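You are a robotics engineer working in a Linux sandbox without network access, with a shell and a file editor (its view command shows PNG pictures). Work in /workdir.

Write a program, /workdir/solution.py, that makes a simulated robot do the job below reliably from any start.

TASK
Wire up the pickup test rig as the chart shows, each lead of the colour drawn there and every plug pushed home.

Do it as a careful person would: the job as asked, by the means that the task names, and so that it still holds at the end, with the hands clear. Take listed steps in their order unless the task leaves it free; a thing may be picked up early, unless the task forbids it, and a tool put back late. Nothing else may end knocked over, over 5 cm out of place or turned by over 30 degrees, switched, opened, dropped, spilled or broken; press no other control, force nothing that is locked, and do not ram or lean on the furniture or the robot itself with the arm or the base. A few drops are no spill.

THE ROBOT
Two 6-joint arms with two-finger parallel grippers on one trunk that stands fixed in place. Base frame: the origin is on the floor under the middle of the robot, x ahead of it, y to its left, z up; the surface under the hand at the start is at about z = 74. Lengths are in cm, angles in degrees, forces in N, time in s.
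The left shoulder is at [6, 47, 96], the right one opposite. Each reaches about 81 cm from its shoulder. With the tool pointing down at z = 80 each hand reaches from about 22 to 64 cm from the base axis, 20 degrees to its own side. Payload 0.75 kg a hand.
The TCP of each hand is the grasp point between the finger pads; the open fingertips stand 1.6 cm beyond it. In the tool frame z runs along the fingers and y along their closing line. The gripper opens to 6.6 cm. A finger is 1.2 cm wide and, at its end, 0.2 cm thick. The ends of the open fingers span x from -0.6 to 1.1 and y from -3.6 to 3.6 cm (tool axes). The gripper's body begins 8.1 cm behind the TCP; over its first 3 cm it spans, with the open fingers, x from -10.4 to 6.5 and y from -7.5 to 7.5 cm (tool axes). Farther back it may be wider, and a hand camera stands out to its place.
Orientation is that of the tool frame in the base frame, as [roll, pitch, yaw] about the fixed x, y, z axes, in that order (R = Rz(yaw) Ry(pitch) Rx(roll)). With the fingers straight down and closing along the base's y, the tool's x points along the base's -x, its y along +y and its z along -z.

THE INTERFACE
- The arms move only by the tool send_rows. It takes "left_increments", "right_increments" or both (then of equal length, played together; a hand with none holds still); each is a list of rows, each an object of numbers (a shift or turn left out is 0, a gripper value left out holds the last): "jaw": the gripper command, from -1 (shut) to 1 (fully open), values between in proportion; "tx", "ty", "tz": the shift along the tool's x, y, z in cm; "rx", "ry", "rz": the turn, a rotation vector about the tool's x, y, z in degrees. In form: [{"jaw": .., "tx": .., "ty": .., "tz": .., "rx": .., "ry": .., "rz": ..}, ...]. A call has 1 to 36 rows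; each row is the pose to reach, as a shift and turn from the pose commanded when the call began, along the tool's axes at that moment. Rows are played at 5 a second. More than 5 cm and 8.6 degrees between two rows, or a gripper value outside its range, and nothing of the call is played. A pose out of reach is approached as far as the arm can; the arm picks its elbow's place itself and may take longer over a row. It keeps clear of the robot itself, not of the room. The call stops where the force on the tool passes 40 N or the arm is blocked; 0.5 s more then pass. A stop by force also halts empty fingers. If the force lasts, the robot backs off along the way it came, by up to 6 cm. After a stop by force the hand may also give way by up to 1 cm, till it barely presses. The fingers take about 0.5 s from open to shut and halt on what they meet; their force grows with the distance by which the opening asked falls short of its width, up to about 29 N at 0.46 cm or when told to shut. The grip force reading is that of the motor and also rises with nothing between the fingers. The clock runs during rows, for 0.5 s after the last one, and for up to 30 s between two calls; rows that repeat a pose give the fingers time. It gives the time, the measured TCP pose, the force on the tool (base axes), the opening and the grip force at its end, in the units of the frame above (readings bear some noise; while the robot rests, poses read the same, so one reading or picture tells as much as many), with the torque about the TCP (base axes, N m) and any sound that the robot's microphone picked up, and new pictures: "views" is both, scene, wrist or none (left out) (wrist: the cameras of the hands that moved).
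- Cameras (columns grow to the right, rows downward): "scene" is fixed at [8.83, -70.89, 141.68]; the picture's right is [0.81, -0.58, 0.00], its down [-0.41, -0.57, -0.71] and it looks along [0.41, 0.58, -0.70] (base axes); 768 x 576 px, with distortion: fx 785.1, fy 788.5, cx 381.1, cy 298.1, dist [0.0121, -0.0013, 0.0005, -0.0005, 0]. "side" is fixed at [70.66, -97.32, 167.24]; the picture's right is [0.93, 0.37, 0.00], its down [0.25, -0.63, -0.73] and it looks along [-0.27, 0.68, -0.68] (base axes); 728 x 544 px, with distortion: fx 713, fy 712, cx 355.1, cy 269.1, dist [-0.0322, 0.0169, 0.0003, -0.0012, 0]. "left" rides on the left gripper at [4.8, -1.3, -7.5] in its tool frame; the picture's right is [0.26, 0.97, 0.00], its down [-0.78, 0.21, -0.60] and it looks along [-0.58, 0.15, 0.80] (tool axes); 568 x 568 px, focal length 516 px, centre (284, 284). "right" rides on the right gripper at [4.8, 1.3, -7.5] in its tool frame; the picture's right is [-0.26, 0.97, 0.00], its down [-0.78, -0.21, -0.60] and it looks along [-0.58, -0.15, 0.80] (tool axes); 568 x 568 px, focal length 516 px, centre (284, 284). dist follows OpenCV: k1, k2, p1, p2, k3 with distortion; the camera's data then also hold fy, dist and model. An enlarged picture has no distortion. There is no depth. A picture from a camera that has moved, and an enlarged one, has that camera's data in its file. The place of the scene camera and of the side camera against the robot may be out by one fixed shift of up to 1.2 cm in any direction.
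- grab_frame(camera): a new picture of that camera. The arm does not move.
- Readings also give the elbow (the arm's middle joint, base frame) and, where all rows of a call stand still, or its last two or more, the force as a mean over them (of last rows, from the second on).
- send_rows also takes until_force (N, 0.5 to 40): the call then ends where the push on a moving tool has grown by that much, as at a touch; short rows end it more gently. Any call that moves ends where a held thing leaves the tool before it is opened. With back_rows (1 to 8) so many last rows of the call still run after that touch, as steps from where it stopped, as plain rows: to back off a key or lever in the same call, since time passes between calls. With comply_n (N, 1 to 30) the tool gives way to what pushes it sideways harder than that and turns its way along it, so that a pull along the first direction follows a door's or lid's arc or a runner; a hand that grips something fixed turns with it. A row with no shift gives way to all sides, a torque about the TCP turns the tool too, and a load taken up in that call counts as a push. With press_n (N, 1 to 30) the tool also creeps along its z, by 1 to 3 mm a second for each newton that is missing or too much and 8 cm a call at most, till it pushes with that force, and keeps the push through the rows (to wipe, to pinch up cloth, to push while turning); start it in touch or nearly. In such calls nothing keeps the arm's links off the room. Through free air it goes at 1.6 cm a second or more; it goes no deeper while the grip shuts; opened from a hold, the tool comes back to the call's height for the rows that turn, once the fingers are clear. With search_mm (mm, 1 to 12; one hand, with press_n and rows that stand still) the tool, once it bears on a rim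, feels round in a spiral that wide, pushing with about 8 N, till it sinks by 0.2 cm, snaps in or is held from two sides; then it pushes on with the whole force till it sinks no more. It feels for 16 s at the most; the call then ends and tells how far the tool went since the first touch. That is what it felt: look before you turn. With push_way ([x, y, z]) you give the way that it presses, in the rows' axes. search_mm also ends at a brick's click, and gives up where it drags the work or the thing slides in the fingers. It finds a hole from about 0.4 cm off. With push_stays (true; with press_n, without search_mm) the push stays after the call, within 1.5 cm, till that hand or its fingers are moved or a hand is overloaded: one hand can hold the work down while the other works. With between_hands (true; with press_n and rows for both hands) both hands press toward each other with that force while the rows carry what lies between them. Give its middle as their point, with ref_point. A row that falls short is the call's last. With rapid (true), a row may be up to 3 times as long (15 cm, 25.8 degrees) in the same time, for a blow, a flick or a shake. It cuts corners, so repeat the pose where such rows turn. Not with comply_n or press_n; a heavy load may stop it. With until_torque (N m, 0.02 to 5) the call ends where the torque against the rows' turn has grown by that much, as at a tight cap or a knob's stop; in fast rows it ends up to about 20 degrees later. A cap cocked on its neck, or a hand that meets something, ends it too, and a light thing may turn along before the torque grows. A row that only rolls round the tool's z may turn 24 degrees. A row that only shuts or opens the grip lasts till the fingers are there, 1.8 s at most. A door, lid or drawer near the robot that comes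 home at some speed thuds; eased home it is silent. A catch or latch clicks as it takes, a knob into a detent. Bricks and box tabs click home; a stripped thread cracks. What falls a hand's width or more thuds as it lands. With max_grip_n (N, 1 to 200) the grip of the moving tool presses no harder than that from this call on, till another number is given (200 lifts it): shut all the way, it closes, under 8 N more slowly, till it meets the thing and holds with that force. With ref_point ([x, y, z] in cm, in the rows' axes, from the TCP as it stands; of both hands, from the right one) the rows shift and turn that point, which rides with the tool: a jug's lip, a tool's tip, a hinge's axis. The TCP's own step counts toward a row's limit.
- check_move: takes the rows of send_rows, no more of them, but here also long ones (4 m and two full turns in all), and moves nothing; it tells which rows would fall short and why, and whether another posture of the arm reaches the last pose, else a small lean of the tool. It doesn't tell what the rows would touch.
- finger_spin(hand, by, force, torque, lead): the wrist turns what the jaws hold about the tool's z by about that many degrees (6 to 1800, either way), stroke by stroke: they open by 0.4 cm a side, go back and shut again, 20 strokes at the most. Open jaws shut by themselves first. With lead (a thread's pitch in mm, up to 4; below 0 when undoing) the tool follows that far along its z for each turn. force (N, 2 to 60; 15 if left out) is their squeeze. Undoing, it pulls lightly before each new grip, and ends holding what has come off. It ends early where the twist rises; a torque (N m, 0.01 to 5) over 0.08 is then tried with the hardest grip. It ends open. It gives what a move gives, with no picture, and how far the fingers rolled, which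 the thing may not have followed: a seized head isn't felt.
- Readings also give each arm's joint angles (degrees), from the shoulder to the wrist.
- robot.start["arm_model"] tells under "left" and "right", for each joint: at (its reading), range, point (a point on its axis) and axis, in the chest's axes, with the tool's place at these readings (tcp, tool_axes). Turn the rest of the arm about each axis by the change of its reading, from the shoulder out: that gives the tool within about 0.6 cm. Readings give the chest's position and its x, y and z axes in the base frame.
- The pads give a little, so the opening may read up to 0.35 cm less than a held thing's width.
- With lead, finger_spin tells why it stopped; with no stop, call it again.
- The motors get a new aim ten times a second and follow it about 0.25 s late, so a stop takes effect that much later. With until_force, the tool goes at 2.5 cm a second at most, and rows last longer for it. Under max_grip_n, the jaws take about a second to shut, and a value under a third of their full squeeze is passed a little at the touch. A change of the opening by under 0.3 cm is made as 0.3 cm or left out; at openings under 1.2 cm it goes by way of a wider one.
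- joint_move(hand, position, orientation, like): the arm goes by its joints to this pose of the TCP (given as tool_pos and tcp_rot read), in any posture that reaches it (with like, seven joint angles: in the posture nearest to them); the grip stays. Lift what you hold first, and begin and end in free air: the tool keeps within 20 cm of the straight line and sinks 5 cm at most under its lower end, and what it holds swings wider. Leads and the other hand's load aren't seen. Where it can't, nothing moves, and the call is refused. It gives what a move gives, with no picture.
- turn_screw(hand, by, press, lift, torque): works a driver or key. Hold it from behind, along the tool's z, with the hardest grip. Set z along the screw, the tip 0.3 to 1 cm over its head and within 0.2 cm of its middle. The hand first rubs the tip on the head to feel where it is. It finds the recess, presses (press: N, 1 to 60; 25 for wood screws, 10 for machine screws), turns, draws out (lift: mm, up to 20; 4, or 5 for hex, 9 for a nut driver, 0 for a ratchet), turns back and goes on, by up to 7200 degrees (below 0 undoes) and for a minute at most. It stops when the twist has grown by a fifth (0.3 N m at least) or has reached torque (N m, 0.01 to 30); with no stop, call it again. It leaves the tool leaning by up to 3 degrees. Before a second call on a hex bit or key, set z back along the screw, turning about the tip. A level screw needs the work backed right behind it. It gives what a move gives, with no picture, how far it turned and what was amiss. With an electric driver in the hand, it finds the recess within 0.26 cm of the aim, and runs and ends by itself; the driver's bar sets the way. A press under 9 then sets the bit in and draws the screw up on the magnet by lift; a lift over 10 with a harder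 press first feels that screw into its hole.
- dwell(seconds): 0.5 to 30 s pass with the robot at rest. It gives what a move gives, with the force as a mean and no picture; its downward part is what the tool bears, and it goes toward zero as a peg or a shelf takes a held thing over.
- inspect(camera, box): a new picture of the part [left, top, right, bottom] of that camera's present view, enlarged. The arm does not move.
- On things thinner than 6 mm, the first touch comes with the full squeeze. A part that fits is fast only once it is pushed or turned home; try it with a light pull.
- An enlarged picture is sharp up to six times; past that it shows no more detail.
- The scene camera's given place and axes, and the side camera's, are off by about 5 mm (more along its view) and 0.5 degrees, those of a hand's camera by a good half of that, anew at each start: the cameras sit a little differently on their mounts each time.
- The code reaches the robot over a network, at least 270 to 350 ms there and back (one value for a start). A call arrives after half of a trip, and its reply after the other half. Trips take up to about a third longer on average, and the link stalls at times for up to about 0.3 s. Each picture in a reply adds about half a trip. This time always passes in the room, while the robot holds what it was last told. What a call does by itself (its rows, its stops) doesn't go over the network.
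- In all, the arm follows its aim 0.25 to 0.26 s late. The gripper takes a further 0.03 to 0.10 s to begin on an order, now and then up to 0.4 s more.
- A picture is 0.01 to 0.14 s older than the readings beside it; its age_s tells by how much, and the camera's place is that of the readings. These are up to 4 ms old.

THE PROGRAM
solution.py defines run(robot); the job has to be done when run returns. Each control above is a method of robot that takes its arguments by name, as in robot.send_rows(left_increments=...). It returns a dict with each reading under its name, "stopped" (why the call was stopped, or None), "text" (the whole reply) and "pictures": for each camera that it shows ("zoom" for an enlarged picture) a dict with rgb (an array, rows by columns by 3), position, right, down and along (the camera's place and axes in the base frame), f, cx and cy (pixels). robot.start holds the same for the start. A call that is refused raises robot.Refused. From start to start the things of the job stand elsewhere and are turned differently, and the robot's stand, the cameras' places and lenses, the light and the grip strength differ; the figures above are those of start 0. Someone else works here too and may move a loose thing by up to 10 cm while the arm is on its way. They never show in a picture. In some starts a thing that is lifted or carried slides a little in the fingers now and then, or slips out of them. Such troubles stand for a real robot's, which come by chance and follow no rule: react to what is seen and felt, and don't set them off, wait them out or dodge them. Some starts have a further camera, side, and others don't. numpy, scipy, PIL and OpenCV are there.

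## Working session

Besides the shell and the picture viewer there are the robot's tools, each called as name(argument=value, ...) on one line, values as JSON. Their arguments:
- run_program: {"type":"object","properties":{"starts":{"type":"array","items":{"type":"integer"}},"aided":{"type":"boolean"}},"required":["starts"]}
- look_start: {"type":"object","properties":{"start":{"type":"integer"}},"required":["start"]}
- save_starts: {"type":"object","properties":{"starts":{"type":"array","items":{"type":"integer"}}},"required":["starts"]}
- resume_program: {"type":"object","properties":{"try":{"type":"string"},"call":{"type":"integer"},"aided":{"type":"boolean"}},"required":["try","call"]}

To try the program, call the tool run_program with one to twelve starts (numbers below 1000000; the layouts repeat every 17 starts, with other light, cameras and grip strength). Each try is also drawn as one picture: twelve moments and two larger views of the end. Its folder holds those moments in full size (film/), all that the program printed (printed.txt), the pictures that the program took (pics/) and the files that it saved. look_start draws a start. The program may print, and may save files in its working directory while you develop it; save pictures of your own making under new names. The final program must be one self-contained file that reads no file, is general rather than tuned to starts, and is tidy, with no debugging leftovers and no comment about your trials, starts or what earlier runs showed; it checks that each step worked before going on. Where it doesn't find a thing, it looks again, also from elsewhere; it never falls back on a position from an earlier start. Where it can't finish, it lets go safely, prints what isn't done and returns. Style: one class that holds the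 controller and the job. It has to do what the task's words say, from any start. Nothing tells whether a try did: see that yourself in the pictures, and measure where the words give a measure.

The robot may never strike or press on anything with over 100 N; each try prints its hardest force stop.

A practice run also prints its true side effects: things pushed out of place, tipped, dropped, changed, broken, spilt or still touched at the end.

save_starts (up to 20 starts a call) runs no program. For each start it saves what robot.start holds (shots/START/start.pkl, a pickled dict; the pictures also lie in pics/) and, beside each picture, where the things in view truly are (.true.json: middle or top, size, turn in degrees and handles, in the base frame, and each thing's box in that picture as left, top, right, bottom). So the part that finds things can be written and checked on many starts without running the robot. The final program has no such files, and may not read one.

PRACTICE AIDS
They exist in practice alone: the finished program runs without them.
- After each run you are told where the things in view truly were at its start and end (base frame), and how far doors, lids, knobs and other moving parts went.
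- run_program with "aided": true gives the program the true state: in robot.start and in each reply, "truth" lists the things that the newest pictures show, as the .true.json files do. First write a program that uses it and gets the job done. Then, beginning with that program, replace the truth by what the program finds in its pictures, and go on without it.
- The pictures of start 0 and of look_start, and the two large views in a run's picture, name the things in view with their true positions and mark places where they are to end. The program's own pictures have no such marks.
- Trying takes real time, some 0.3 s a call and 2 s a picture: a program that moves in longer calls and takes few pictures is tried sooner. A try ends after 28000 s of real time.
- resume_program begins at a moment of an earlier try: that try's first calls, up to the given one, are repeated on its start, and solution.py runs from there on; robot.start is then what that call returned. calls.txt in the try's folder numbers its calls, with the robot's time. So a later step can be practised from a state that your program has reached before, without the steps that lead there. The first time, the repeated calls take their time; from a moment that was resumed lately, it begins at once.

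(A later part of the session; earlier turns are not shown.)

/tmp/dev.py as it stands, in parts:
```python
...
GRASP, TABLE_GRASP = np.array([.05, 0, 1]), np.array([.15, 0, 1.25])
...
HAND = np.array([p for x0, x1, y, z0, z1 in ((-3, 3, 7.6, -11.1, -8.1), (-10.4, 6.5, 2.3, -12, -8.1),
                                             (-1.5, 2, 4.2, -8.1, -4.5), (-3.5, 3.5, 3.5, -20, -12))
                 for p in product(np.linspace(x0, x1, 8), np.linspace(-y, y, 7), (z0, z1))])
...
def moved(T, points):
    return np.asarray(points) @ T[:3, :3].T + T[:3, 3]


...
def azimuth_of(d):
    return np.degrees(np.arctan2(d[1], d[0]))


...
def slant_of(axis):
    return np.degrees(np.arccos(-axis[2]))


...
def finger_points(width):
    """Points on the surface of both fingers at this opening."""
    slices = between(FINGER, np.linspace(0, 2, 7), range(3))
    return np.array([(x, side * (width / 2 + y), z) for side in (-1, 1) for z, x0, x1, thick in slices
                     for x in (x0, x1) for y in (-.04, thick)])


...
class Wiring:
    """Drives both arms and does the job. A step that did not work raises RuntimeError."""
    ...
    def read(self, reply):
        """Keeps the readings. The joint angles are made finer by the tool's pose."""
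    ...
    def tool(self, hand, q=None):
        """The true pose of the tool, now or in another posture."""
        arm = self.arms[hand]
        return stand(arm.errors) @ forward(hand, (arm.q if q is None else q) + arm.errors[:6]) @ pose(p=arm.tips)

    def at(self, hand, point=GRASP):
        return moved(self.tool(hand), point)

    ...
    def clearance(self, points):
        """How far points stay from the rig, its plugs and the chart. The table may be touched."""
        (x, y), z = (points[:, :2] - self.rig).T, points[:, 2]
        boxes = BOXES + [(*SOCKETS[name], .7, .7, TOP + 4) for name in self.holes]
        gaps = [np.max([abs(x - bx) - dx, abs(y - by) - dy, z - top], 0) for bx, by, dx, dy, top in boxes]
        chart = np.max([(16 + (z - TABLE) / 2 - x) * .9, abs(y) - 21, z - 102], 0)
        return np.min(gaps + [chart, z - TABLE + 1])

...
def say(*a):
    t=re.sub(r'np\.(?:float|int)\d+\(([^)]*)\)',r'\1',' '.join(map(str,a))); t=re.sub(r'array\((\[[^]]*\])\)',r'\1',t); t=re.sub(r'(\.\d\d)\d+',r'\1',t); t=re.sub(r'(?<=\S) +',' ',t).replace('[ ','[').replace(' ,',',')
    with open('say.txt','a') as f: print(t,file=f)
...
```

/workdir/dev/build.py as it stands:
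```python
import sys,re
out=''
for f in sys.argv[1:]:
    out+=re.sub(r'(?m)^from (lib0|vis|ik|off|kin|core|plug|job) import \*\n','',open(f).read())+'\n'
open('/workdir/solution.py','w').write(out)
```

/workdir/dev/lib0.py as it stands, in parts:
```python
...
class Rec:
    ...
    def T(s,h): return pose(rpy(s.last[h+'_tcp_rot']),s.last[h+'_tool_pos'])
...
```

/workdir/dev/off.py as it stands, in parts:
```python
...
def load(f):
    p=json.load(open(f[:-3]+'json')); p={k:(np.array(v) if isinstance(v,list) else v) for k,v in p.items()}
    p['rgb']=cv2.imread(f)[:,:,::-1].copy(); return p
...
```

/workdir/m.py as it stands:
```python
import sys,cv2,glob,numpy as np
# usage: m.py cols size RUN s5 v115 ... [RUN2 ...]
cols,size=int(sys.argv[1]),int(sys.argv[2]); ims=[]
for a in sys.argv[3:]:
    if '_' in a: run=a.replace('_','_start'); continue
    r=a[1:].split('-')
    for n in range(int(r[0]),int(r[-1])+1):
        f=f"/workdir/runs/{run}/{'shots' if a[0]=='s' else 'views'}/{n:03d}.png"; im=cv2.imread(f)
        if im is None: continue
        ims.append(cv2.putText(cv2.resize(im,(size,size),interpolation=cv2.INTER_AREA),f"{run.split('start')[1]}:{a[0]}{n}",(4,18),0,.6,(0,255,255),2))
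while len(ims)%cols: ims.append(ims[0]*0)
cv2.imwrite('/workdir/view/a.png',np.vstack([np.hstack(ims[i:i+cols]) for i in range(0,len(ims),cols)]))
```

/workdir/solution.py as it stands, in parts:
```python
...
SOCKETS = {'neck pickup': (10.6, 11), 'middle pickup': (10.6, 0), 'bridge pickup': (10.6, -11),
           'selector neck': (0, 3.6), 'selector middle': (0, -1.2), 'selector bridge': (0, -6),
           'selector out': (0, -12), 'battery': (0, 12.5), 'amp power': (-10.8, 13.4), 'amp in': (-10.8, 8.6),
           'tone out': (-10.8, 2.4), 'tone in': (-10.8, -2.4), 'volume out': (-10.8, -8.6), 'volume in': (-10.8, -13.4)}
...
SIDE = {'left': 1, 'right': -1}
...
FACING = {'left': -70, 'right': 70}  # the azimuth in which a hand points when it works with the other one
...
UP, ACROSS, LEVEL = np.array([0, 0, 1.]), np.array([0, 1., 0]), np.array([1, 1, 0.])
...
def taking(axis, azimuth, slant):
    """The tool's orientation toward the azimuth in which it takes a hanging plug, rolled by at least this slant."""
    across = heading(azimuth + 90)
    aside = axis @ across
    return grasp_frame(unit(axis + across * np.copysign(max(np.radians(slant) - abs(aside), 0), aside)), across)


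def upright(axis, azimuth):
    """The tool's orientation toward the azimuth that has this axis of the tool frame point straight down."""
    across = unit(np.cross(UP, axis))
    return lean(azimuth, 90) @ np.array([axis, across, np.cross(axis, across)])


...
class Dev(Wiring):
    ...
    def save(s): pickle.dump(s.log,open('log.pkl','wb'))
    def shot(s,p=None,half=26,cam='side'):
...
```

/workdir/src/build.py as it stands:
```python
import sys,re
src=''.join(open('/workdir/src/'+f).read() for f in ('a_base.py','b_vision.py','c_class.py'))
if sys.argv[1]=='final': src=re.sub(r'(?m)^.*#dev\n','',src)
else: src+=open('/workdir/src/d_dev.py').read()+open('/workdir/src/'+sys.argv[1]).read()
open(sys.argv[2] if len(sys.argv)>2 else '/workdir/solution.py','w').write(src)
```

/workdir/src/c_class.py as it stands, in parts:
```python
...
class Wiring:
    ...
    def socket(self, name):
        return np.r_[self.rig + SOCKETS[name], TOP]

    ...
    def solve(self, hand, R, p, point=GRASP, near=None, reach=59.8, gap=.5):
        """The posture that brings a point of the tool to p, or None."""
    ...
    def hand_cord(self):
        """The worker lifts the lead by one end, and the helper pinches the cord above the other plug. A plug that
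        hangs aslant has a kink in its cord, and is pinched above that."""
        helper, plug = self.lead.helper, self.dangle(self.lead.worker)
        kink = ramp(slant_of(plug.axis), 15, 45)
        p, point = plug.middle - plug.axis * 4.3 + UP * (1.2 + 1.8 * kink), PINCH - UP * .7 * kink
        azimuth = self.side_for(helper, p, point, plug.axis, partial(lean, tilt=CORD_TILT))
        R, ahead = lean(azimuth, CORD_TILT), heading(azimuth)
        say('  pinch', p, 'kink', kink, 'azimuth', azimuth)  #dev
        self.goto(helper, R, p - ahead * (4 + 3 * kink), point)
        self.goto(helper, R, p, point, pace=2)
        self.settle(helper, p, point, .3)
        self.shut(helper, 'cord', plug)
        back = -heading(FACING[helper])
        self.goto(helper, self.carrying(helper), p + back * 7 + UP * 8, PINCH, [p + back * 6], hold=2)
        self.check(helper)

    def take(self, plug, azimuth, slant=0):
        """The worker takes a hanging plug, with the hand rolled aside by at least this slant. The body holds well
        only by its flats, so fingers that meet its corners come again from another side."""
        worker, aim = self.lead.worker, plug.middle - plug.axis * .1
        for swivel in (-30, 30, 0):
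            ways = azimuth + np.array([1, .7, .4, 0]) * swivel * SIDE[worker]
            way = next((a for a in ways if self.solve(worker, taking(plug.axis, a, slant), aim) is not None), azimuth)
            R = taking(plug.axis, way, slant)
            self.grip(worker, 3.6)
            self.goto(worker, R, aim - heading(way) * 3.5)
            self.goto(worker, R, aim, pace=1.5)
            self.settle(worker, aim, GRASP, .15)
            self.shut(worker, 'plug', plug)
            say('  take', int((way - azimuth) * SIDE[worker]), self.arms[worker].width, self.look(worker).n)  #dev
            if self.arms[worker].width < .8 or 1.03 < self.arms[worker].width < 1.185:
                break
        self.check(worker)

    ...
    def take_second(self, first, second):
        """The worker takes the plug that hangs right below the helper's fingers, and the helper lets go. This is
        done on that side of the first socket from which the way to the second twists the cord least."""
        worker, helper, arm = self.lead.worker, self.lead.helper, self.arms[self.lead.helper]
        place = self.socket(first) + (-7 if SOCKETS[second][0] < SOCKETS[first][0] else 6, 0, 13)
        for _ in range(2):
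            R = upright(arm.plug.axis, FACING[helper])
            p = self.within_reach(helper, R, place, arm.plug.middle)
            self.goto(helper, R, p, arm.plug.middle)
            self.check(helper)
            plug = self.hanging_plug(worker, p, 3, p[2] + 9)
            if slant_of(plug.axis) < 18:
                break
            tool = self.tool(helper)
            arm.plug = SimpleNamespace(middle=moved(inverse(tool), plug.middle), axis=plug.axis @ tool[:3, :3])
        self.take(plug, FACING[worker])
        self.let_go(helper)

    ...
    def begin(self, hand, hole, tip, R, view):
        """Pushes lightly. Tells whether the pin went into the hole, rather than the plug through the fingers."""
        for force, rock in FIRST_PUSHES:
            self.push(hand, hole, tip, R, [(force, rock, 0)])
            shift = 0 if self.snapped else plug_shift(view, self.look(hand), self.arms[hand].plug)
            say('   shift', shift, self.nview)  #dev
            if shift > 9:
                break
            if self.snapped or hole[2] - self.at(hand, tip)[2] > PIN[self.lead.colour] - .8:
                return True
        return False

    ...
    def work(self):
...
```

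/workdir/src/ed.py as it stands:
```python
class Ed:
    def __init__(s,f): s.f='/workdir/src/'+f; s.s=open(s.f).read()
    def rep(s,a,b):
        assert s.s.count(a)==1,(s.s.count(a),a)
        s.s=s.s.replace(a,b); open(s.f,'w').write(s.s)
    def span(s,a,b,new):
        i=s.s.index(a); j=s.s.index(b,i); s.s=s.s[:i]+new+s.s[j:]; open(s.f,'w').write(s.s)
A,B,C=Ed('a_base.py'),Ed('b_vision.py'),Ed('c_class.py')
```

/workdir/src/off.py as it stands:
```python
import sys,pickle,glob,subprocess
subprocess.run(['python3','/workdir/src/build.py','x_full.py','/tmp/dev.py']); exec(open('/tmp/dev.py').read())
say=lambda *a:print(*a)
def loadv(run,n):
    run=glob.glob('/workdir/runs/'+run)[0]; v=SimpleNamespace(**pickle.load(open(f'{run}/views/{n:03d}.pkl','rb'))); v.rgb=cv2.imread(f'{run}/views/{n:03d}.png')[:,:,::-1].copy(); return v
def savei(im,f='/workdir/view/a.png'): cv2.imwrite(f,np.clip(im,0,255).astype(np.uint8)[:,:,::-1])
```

View /workdir/view/a.png

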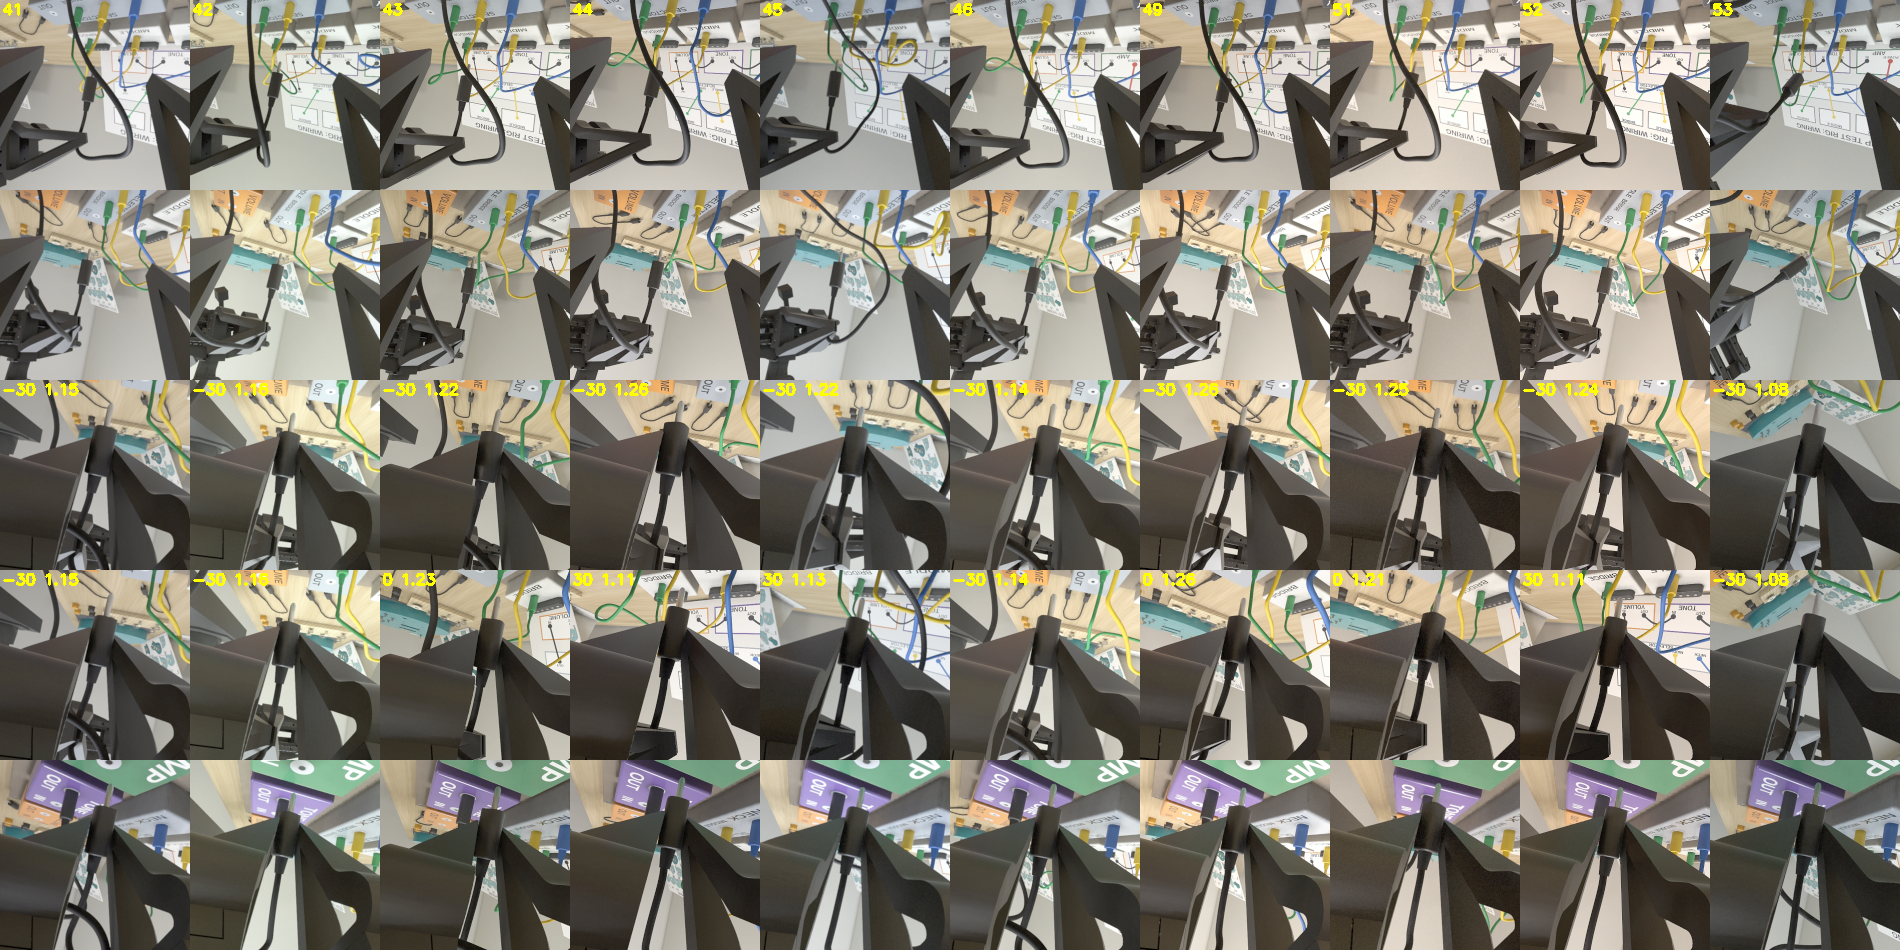

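```bash
cd /workdir; cat > wid.py <<'E'
import sys,glob,re,numpy as np,collections
res=[]
for a in sys.argv[1:]:
  for d in sorted(glob.glob(f'/workdir/runs/{a}_start*')):
    t=open(d+'/say.txt').read()
    for seg in t.split('  approach ')[1:]:
        seg=seg.split('\n step')[0]
        pr=re.findall(r'   press (\S+) tilt \S+ \[(.*?)\] F \[.*?\] (\S+)',seg)
        if not pr or float(pr[0][0])<0: continue
        ih=re.findall(r'in hand .*tilt (\S+) (\S+)',seg)
        res.append(dict(run=d[14:],name=seg.split('\n')[0].rsplit(' ',2)[0],w0=float(pr[0][2]),w1=float(pr[-1][2]),sl='sleeve' in seg,fail='FAIL' in seg,sh='SHALLOW' in seg or 'NO ENTRY' in seg,tries=seg.count('  try'),top=max(float(p[0]) for p in pr),tilt=float(ih[0][0]) if ih else 50,shift=max([int(x) for x in re.findall(r'   shift (\d+)',seg)]+[0])))
for lo,hi in((0,1.1),(1.1,1.14),(1.14,1.18),(1.18,1.21),(1.21,1.5)):
    r=[x for x in res if lo<=x['w0']<hi]
    print(lo,hi,len(r),'sleeve',sum(x['sl'] for x in r),'fail',sum(x['fail'] for x in r),'shallow/none',sum(x['sh'] for x in r),'tries %.2f top %.1f |tilt-50| %.1f shift %.2f'%tuple(np.mean([[x['tries'],x['top'],abs(x['tilt']-50),x['shift']] for x in r],0)))
for x in res:
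    if x['sl'] or x['fail'] or x['sh'] or x['shift']>5: print(*x.values())
E
python3 wid.py 031 032 033 034 035 036 037 | cut -c1-150; ls runs | cut -c1-3 | uniq -c | tail -9 | tr '\n' ' '; grep -h "^rig" runs/03[67]_start*/say.txt | grep -v "] [0-9]*$" | cut -d']' -f1 | tr '\n' ' '
```

```text
0 1.1 342 sleeve 17 fail 9 shallow/none 7 tries 1.26 top 15.5 |tilt-50| 1.5 shift 0.35
1.1 1.14 109 sleeve 1 fail 0 shallow/none 2 tries 1.19 top 15.4 |tilt-50| 1.2 shift 0.54
1.14 1.18 25 sleeve 0 fail 1 shallow/none 1 tries 1.12 top 15.0 |tilt-50| 1.1 shift 1.00
1.18 1.21 10 sleeve 0 fail 0 shallow/none 0 tries 1.00 top 14.4 |tilt-50| 1.4 shift 0.20
1.21 1.5 97 sleeve 10 fail 7 shallow/none 2 tries 1.51 top 15.4 |tilt-50| 1.4 shift 0.31
032_start0 tone out 1.08 0.43 True False False 2 21.0 52.4 0
032_start0 volume out 1.24 1.08 True True False 2 18.05 48.71 0
032_start0 volume in 1.21 0.54 True False False 1 18.06 49.22 0
032_start19 middle pickup 1.1 0.53 True False False 1 21.0 49.99 0
032_start22 middle pickup 1.08 0.53 True False False 1 18.0 50.68 0
032_start27 volume out 1.22 0.58 True True False 1 21.0 50.43 0
034_start0 bridge pickup 1.24 0.56 True False False 3 18.02 46.65 0
034_start1 selector bridge 1.09 1.09 True True False 4 18.01 43.65 0
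034_start10 volume out 1.22 0.52 True True False 1 21.0 50.09 0
034_start11 middle pickup 1.08 0.53 True False False 1 21.0 51.12 0
034_start2 amp power 1.01 0.86 True True False 2 18.03 51.46 0
034_start2 battery 1.09 0.51 True False False 1 18.04 49.4 0
034_start2 battery 1.09 1.09 True True False 2 18.0 52.48 0
034_start2 battery 1.09 0.55 True False False 1 21.0 44.59 0
034_start2 amp power 1.33 1.09 True True False 2 12.0 48.62 0
034_start3 neck pickup 1.21 1.12 False True True 17 11.0 42.28 0
034_start3 volume out 1.23 0.46 True True False 1 21.0 50.51 0
034_start4 amp in 1.08 0.53 True True False 1 15.0 50.09 0
034_start4 tone out 1.08 1.08 True True False 3 15.0 48.03 0
034_start4 selector out 1.21 0.59 True False False 3 18.01 50.59 0
034_start4 battery 1.08 0.53 True False False 2 18.04 51.96 0
034_start4 tone out 1.08 1.08 False True True 2 11.0 47.68 0
034_start7 amp power 1.22 0.48 True False False 1 18.05 47.59 0
034_start8 selector out 1.08 1.08 False True True 18 5.0 45.87 0
034_start9 middle pickup 1.08 0.57 True False False 1 21.0 50.77 0
036_start29 selector neck 1.09 1.09 False False True 9 17.0 54.96 1
036_start29 bridge pickup 1.23 1.15 False True True 13 6.0 48.03 7
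036_start30 volume out 1.11 1.08 False False True 2 17.0 49.74 6
036_start31 middle pickup 1.06 1.06 False False True 1 15.0 50.25 0
036_start33 selector neck 1.09 1.09 False False True 2 17.0 49.06 6
036_start33 battery 1.09 0.17 True True False 1 21.0 47.77 1
036_start35 middle pickup 1.08 1.08 False False True 7 15.0 51.03 0
036_start35 volume out 1.15 1.08 False True True 2 6.0 48.62 12
036_start36 battery 1.07 0.59 True False False 1 18.02 49.99 0
036_start37 amp power 1.22 0.49 True False False 1 18.11 49.31 5
036_start38 middle pickup 1.07 0.5 True False False 1 18.02 50.43 3
036_start38 amp in 1.07 1.07 False False True 2 15.0 50.77 8
037_start41 amp in 1.08 1.08 True True False 3 12.0 59.93 9
037_start43 battery 1.08 0.57 True False False 2 24.0 49.4 3
037_start44 tone out 1.11 1.08 False False True 7 15.0 51.62 0
037_start53 amp power 1.04 0.84 False False False 1 18.0 52.83 9
     12 028       2 029       1 031       4 032       1 033      12 034       1 035      12 036      12 037 rig [50.85 8.71 rig [45.99 3.91 rig [40.23 -1.78 rig [50.32 8.42 rig [46.54 3.12 rig [41.37 -6.17 rig [41.23 -0.88 rig [51.66 -1.19 rig [46.27 13.77 rig [42.34 3.55 rig [50.56 -1.02 rig [46.24 8.67 rig [51.77 8.88 rig [40.76 -1.29 rig [51.13 -1.82 rig [46.16 4.15 rig [50.74 -0.95 rig [50.76 8.68 rig [50.33 8.49 rig [41.38 -6.13 rig [41.27 -0.88 rig [51.73 -1.13 rig [46.19 13.85 rig [50.52 -1.03 
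```

```bash
cd /workdir; cat > /tmp/g.py <<'E'
exec(open('/workdir/src/off.py').read())
log=pickle.load(open(f'/workdir/runs/037_start41/log.pkl','rb')); st=pickle.load(open('/workdir/runs/037_start41/states/0182.pkl','rb'))
w=Wiring.__new__(Wiring); w.__dict__.update(st); print(w.rig)
for i in list(range(186,192))+list(range(204,212)):
    n,k,o=log[i]
    if 'time' not in o: continue
    w.read(o); h='right'; T=w.tool(h); R=T[:3,:3]
    print(i,len(k.get('right_increments',[])),f"{w.at(h,TABLE_GRASP)} az {azimuth_of(R[:,2]):.0f} tilt {slant_of(R[:,2]):.0f} F {np.round(o[h+'_contact_force'])} q {w.arms[h].q.round()} w{o[h+'_gripper_width']:.1f} hand {w.clearance(moved(T,HAND)):.1f} fing {w.clearance(moved(T,finger_points(3.4))):.1f}")
print(log[191][2]['text'][:600]); print(log[191][1])
E
python3 /tmp/g.py;  python3 m.py 4 450 037_41 v71-72 s3 v77
```

```text
[51.77  8.88]
186 25 [ 64.97 -14.01  80.85] az 66 tilt 41 F [-9. -3.  2.] q [ 20.  60.  47.  37.  53. 112.] w3.4 hand 5.7 fing 3.7
187 4 [ 64.52 -14.02  77.02] az 63 tilt 40 F [0. 0. 3.] q [ 21.  61.  52.  39.  45. 110.] w3.4 hand 4.2 fing 2.5
188 2 [ 64.74 -14.18  75.65] az 62 tilt 40 F [-8. -3.  3.] q [ 21.  63.  51.  39.  45. 110.] w3.4 hand 2.9 fing 1.9
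189 2 [ 64.82 -14.14  74.73] az 63 tilt 40 F [-13.  -6.   7.] q [ 21.  65.  49.  39.  46. 110.] w3.5 hand 2.0 fing 1.0
190 4 [ 64.82 -14.16  74.72] az 63 tilt 40 F [-9. -5. 12.] q [ 21.  65.  49.  39.  46. 110.] w3.5 hand 2.0 fing 1.0
191 3 [ 64.62 -14.16  74.69] az 64 tilt 40 F [-6. -2.  1.] q [ 21.  65.  49.  40.  46. 110.] w2.2 hand 1.9 fing 1.0
204 26 [ 65.18 -13.27  81.43] az 65 tilt 41 F [-8. -4.  2.] q [ 21.  60.  46.  36.  52. 122.] w3.4 hand 5.7 fing 3.8
205 4 [ 64.92 -13.24  77.47] az 62 tilt 40 F [ 2. -0.  2.] q [ 22.  63.  48.  36.  47. 121.] w3.4 hand 4.8 fing 2.3
206 2 [ 64.96 -13.32  75.89] az 63 tilt 40 F [-9. -3.  3.] q [ 22.  65.  47.  37.  47. 121.] w3.4 hand 3.4 fing 1.5
207 2 [ 64.92 -13.37  75.86] az 63 tilt 40 F [ 1.  1. -2.] q [ 22.  65.  47.  37.  47. 121.] w3.4 hand 3.3 fing 1.5
208 2 [ 65.11 -13.52  75.3 ] az 62 tilt 40 F [-0. -0.  2.] q [ 22.  65.  47.  37.  46. 120.] w3.4 hand 2.7 fing 1.5
209 4 [ 65.06 -13.57  74.59] az 62 tilt 39 F [-10.  -5.   6.] q [ 22.  66.  46.  37.  46. 120.] w3.4 hand 2.1 fing 1.0
210 3 [ 64.99 -13.31  74.6 ] az 62 tilt 40 F [-7. -3.  4.] q [ 22.  66.  46.  37.  46. 120.] w1.1 hand 2.1 fing 1.0
211 4 [ 65.28 -13.27  74.77] az 62 tilt 40 F [-2. -1. -0.] q [ 22.  67.  46.  37.  45. 120.] w1.1 hand 2.1 fing 1.2
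time: 469.5
left_tool_pos: [47.0, 25.05, 107.52]
left_tcp_rot: [147.1, 56.9, 85.0]
left_contact_force: [-1.1, 0.1, -0.4]
left_mean force: [1.1, -0.56, -1.12]
left_ft_torque: [0.0, 0.0, 0.03]
left_gripper_width: 2.16
left_grip_force: 0.1
left_joint angles: [12.6, -4.2, 0.0, 113.0, 69.6, 41.7, -107.5]
left_elbow: [9.7, 46.18, 126.39]
right_tool_pos: [63.62, -15.17, 75.08]
right_tcp_rot: [-178.8, -37.8, 67.3]
right_contact_force: [-5.9, -1.9, 1.2]
right_mean force: [-10.33, -5.02, 13.7]
right_ft_torque: [0.06, -0.09, -0.06]
right_gripper_width: 2.19
right_grip_force: 0.0
right_joint angles: [20.9
{'right_increments': [{'tx': 0.0, 'ty': 0.0, 'tz': 0.0, 'rx': 0.0, 'ry': 0.0, 'rz': 0.0, 'jaw': -1.0}, {'tx': 0.0, 'ty': 0.0, 'tz': 0.0, 'rx': 0.0, 'ry': 0.0, 'rz': 0.0, 'jaw': -1.0}, {'tx': 0.0, 'ty': 0.0, 'tz': 0.0, 'rx': 0.0, 'ry': 0.0, 'rz': 0.0, 'jaw': -1.0}]}
```

View /workdir/view/a.png

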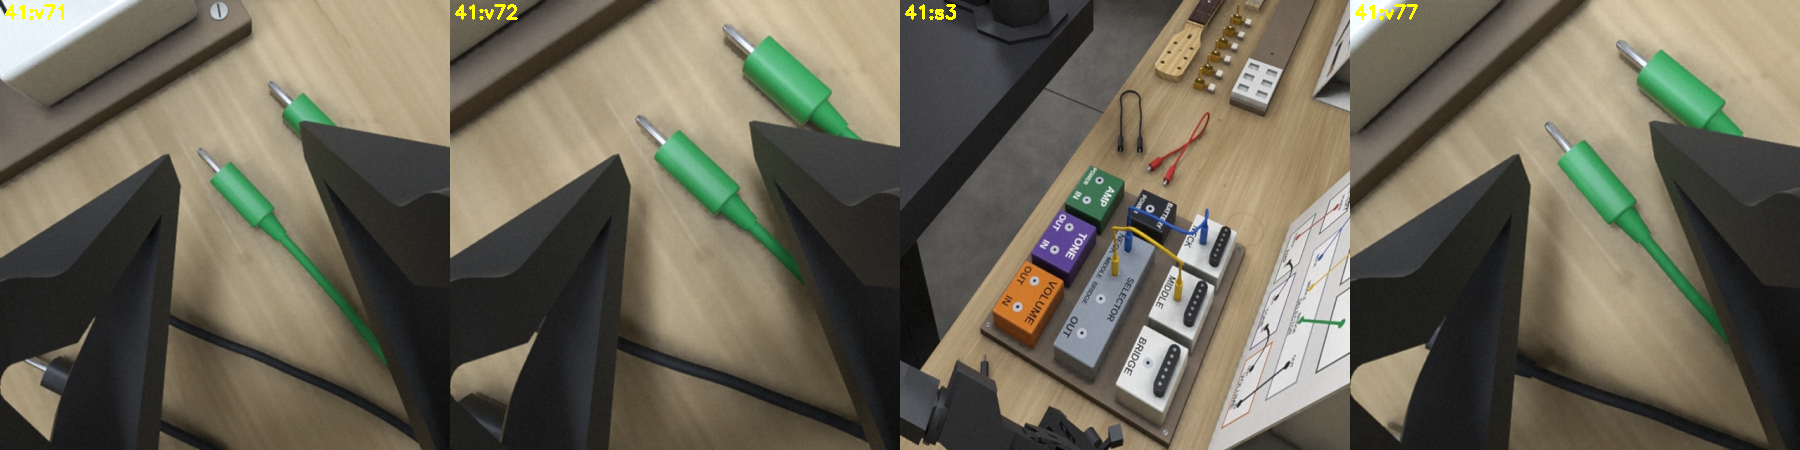

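```bash
cd /workdir/src; cp c_class.py old/c_class_v37.py; python3 - <<'E'
from ed import *
C.rep("UP * (1.2 + 1.8 * kink)","UP * (2.2 + .8 * kink)")
C.span("        for swivel in (-30, 30, 0):","            R = taking(plug.axis, way, slant)","""        ways = azimuth - np.array([30, 20, 10]) * SIDE[worker]
        first = next((a for a in ways if self.solve(worker, taking(plug.axis, a, slant), aim) is not None), azimuth)
        for way in (first, first + 45 * SIDE[worker]):
""")
C.rep("""        place = self.socket(first) + (-7 if SOCKETS[second][0] < SOCKETS[first][0] else 6, 0, 13)
        for _ in range(2):
            R = upright(arm.plug.axis, FACING[helper])
""","""        beyond = SOCKETS[second][0] >= SOCKETS[first][0]
        dx, dy, most = self.variant if beyond else (-7, 0, 0)
        place = self.socket(first) + (dx, dy * SIDE[worker], 12.5)
        for _ in range(2):
            frames = [upright(arm.plug.axis, FACING[helper] - a * SIDE[helper]) for a in range(most, -1, -10)]
            R = next((R for R in frames if self.solve(helper, R, place, arm.plug.middle, reach=59) is not None), frames[-1])
            say('  variant', self.variant, azimuth_of(R[:, 2]))  #dev
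""")
C.rep("if shift > 9:","if shift > 8:")
E
cat > x_tone.py <<'E'
CHART=CHART[3:5]
class X(Dev):
    def check_rig(s): s.home=set(SOCKETS)
    def let_go(s,hand):
        if s.lead and s.arms[hand].grasp=='cord': s.shot(s.at(hand)-UP*6,16)
        Dev.let_go(s,hand)
def run(robot):
    s=X(robot); say(os.getcwd())
    m=re.search(r'start(\d+)',os.getcwd()); n=int(m.group(1)) if m else int(sum(robot.start['left_tool_pos'])*100)
    s.variant=[(6,0,40),(9,0,20),(5,4,20)][n%3]
    try: s.work(); say('home',len(s.home),s.reading['time'])
    finally: s.save()
E
python3 build.py x_tone.py; python3 -c "import ast;ast.parse(open('/workdir/solution.py').read())"
```

```text
(no output)
```

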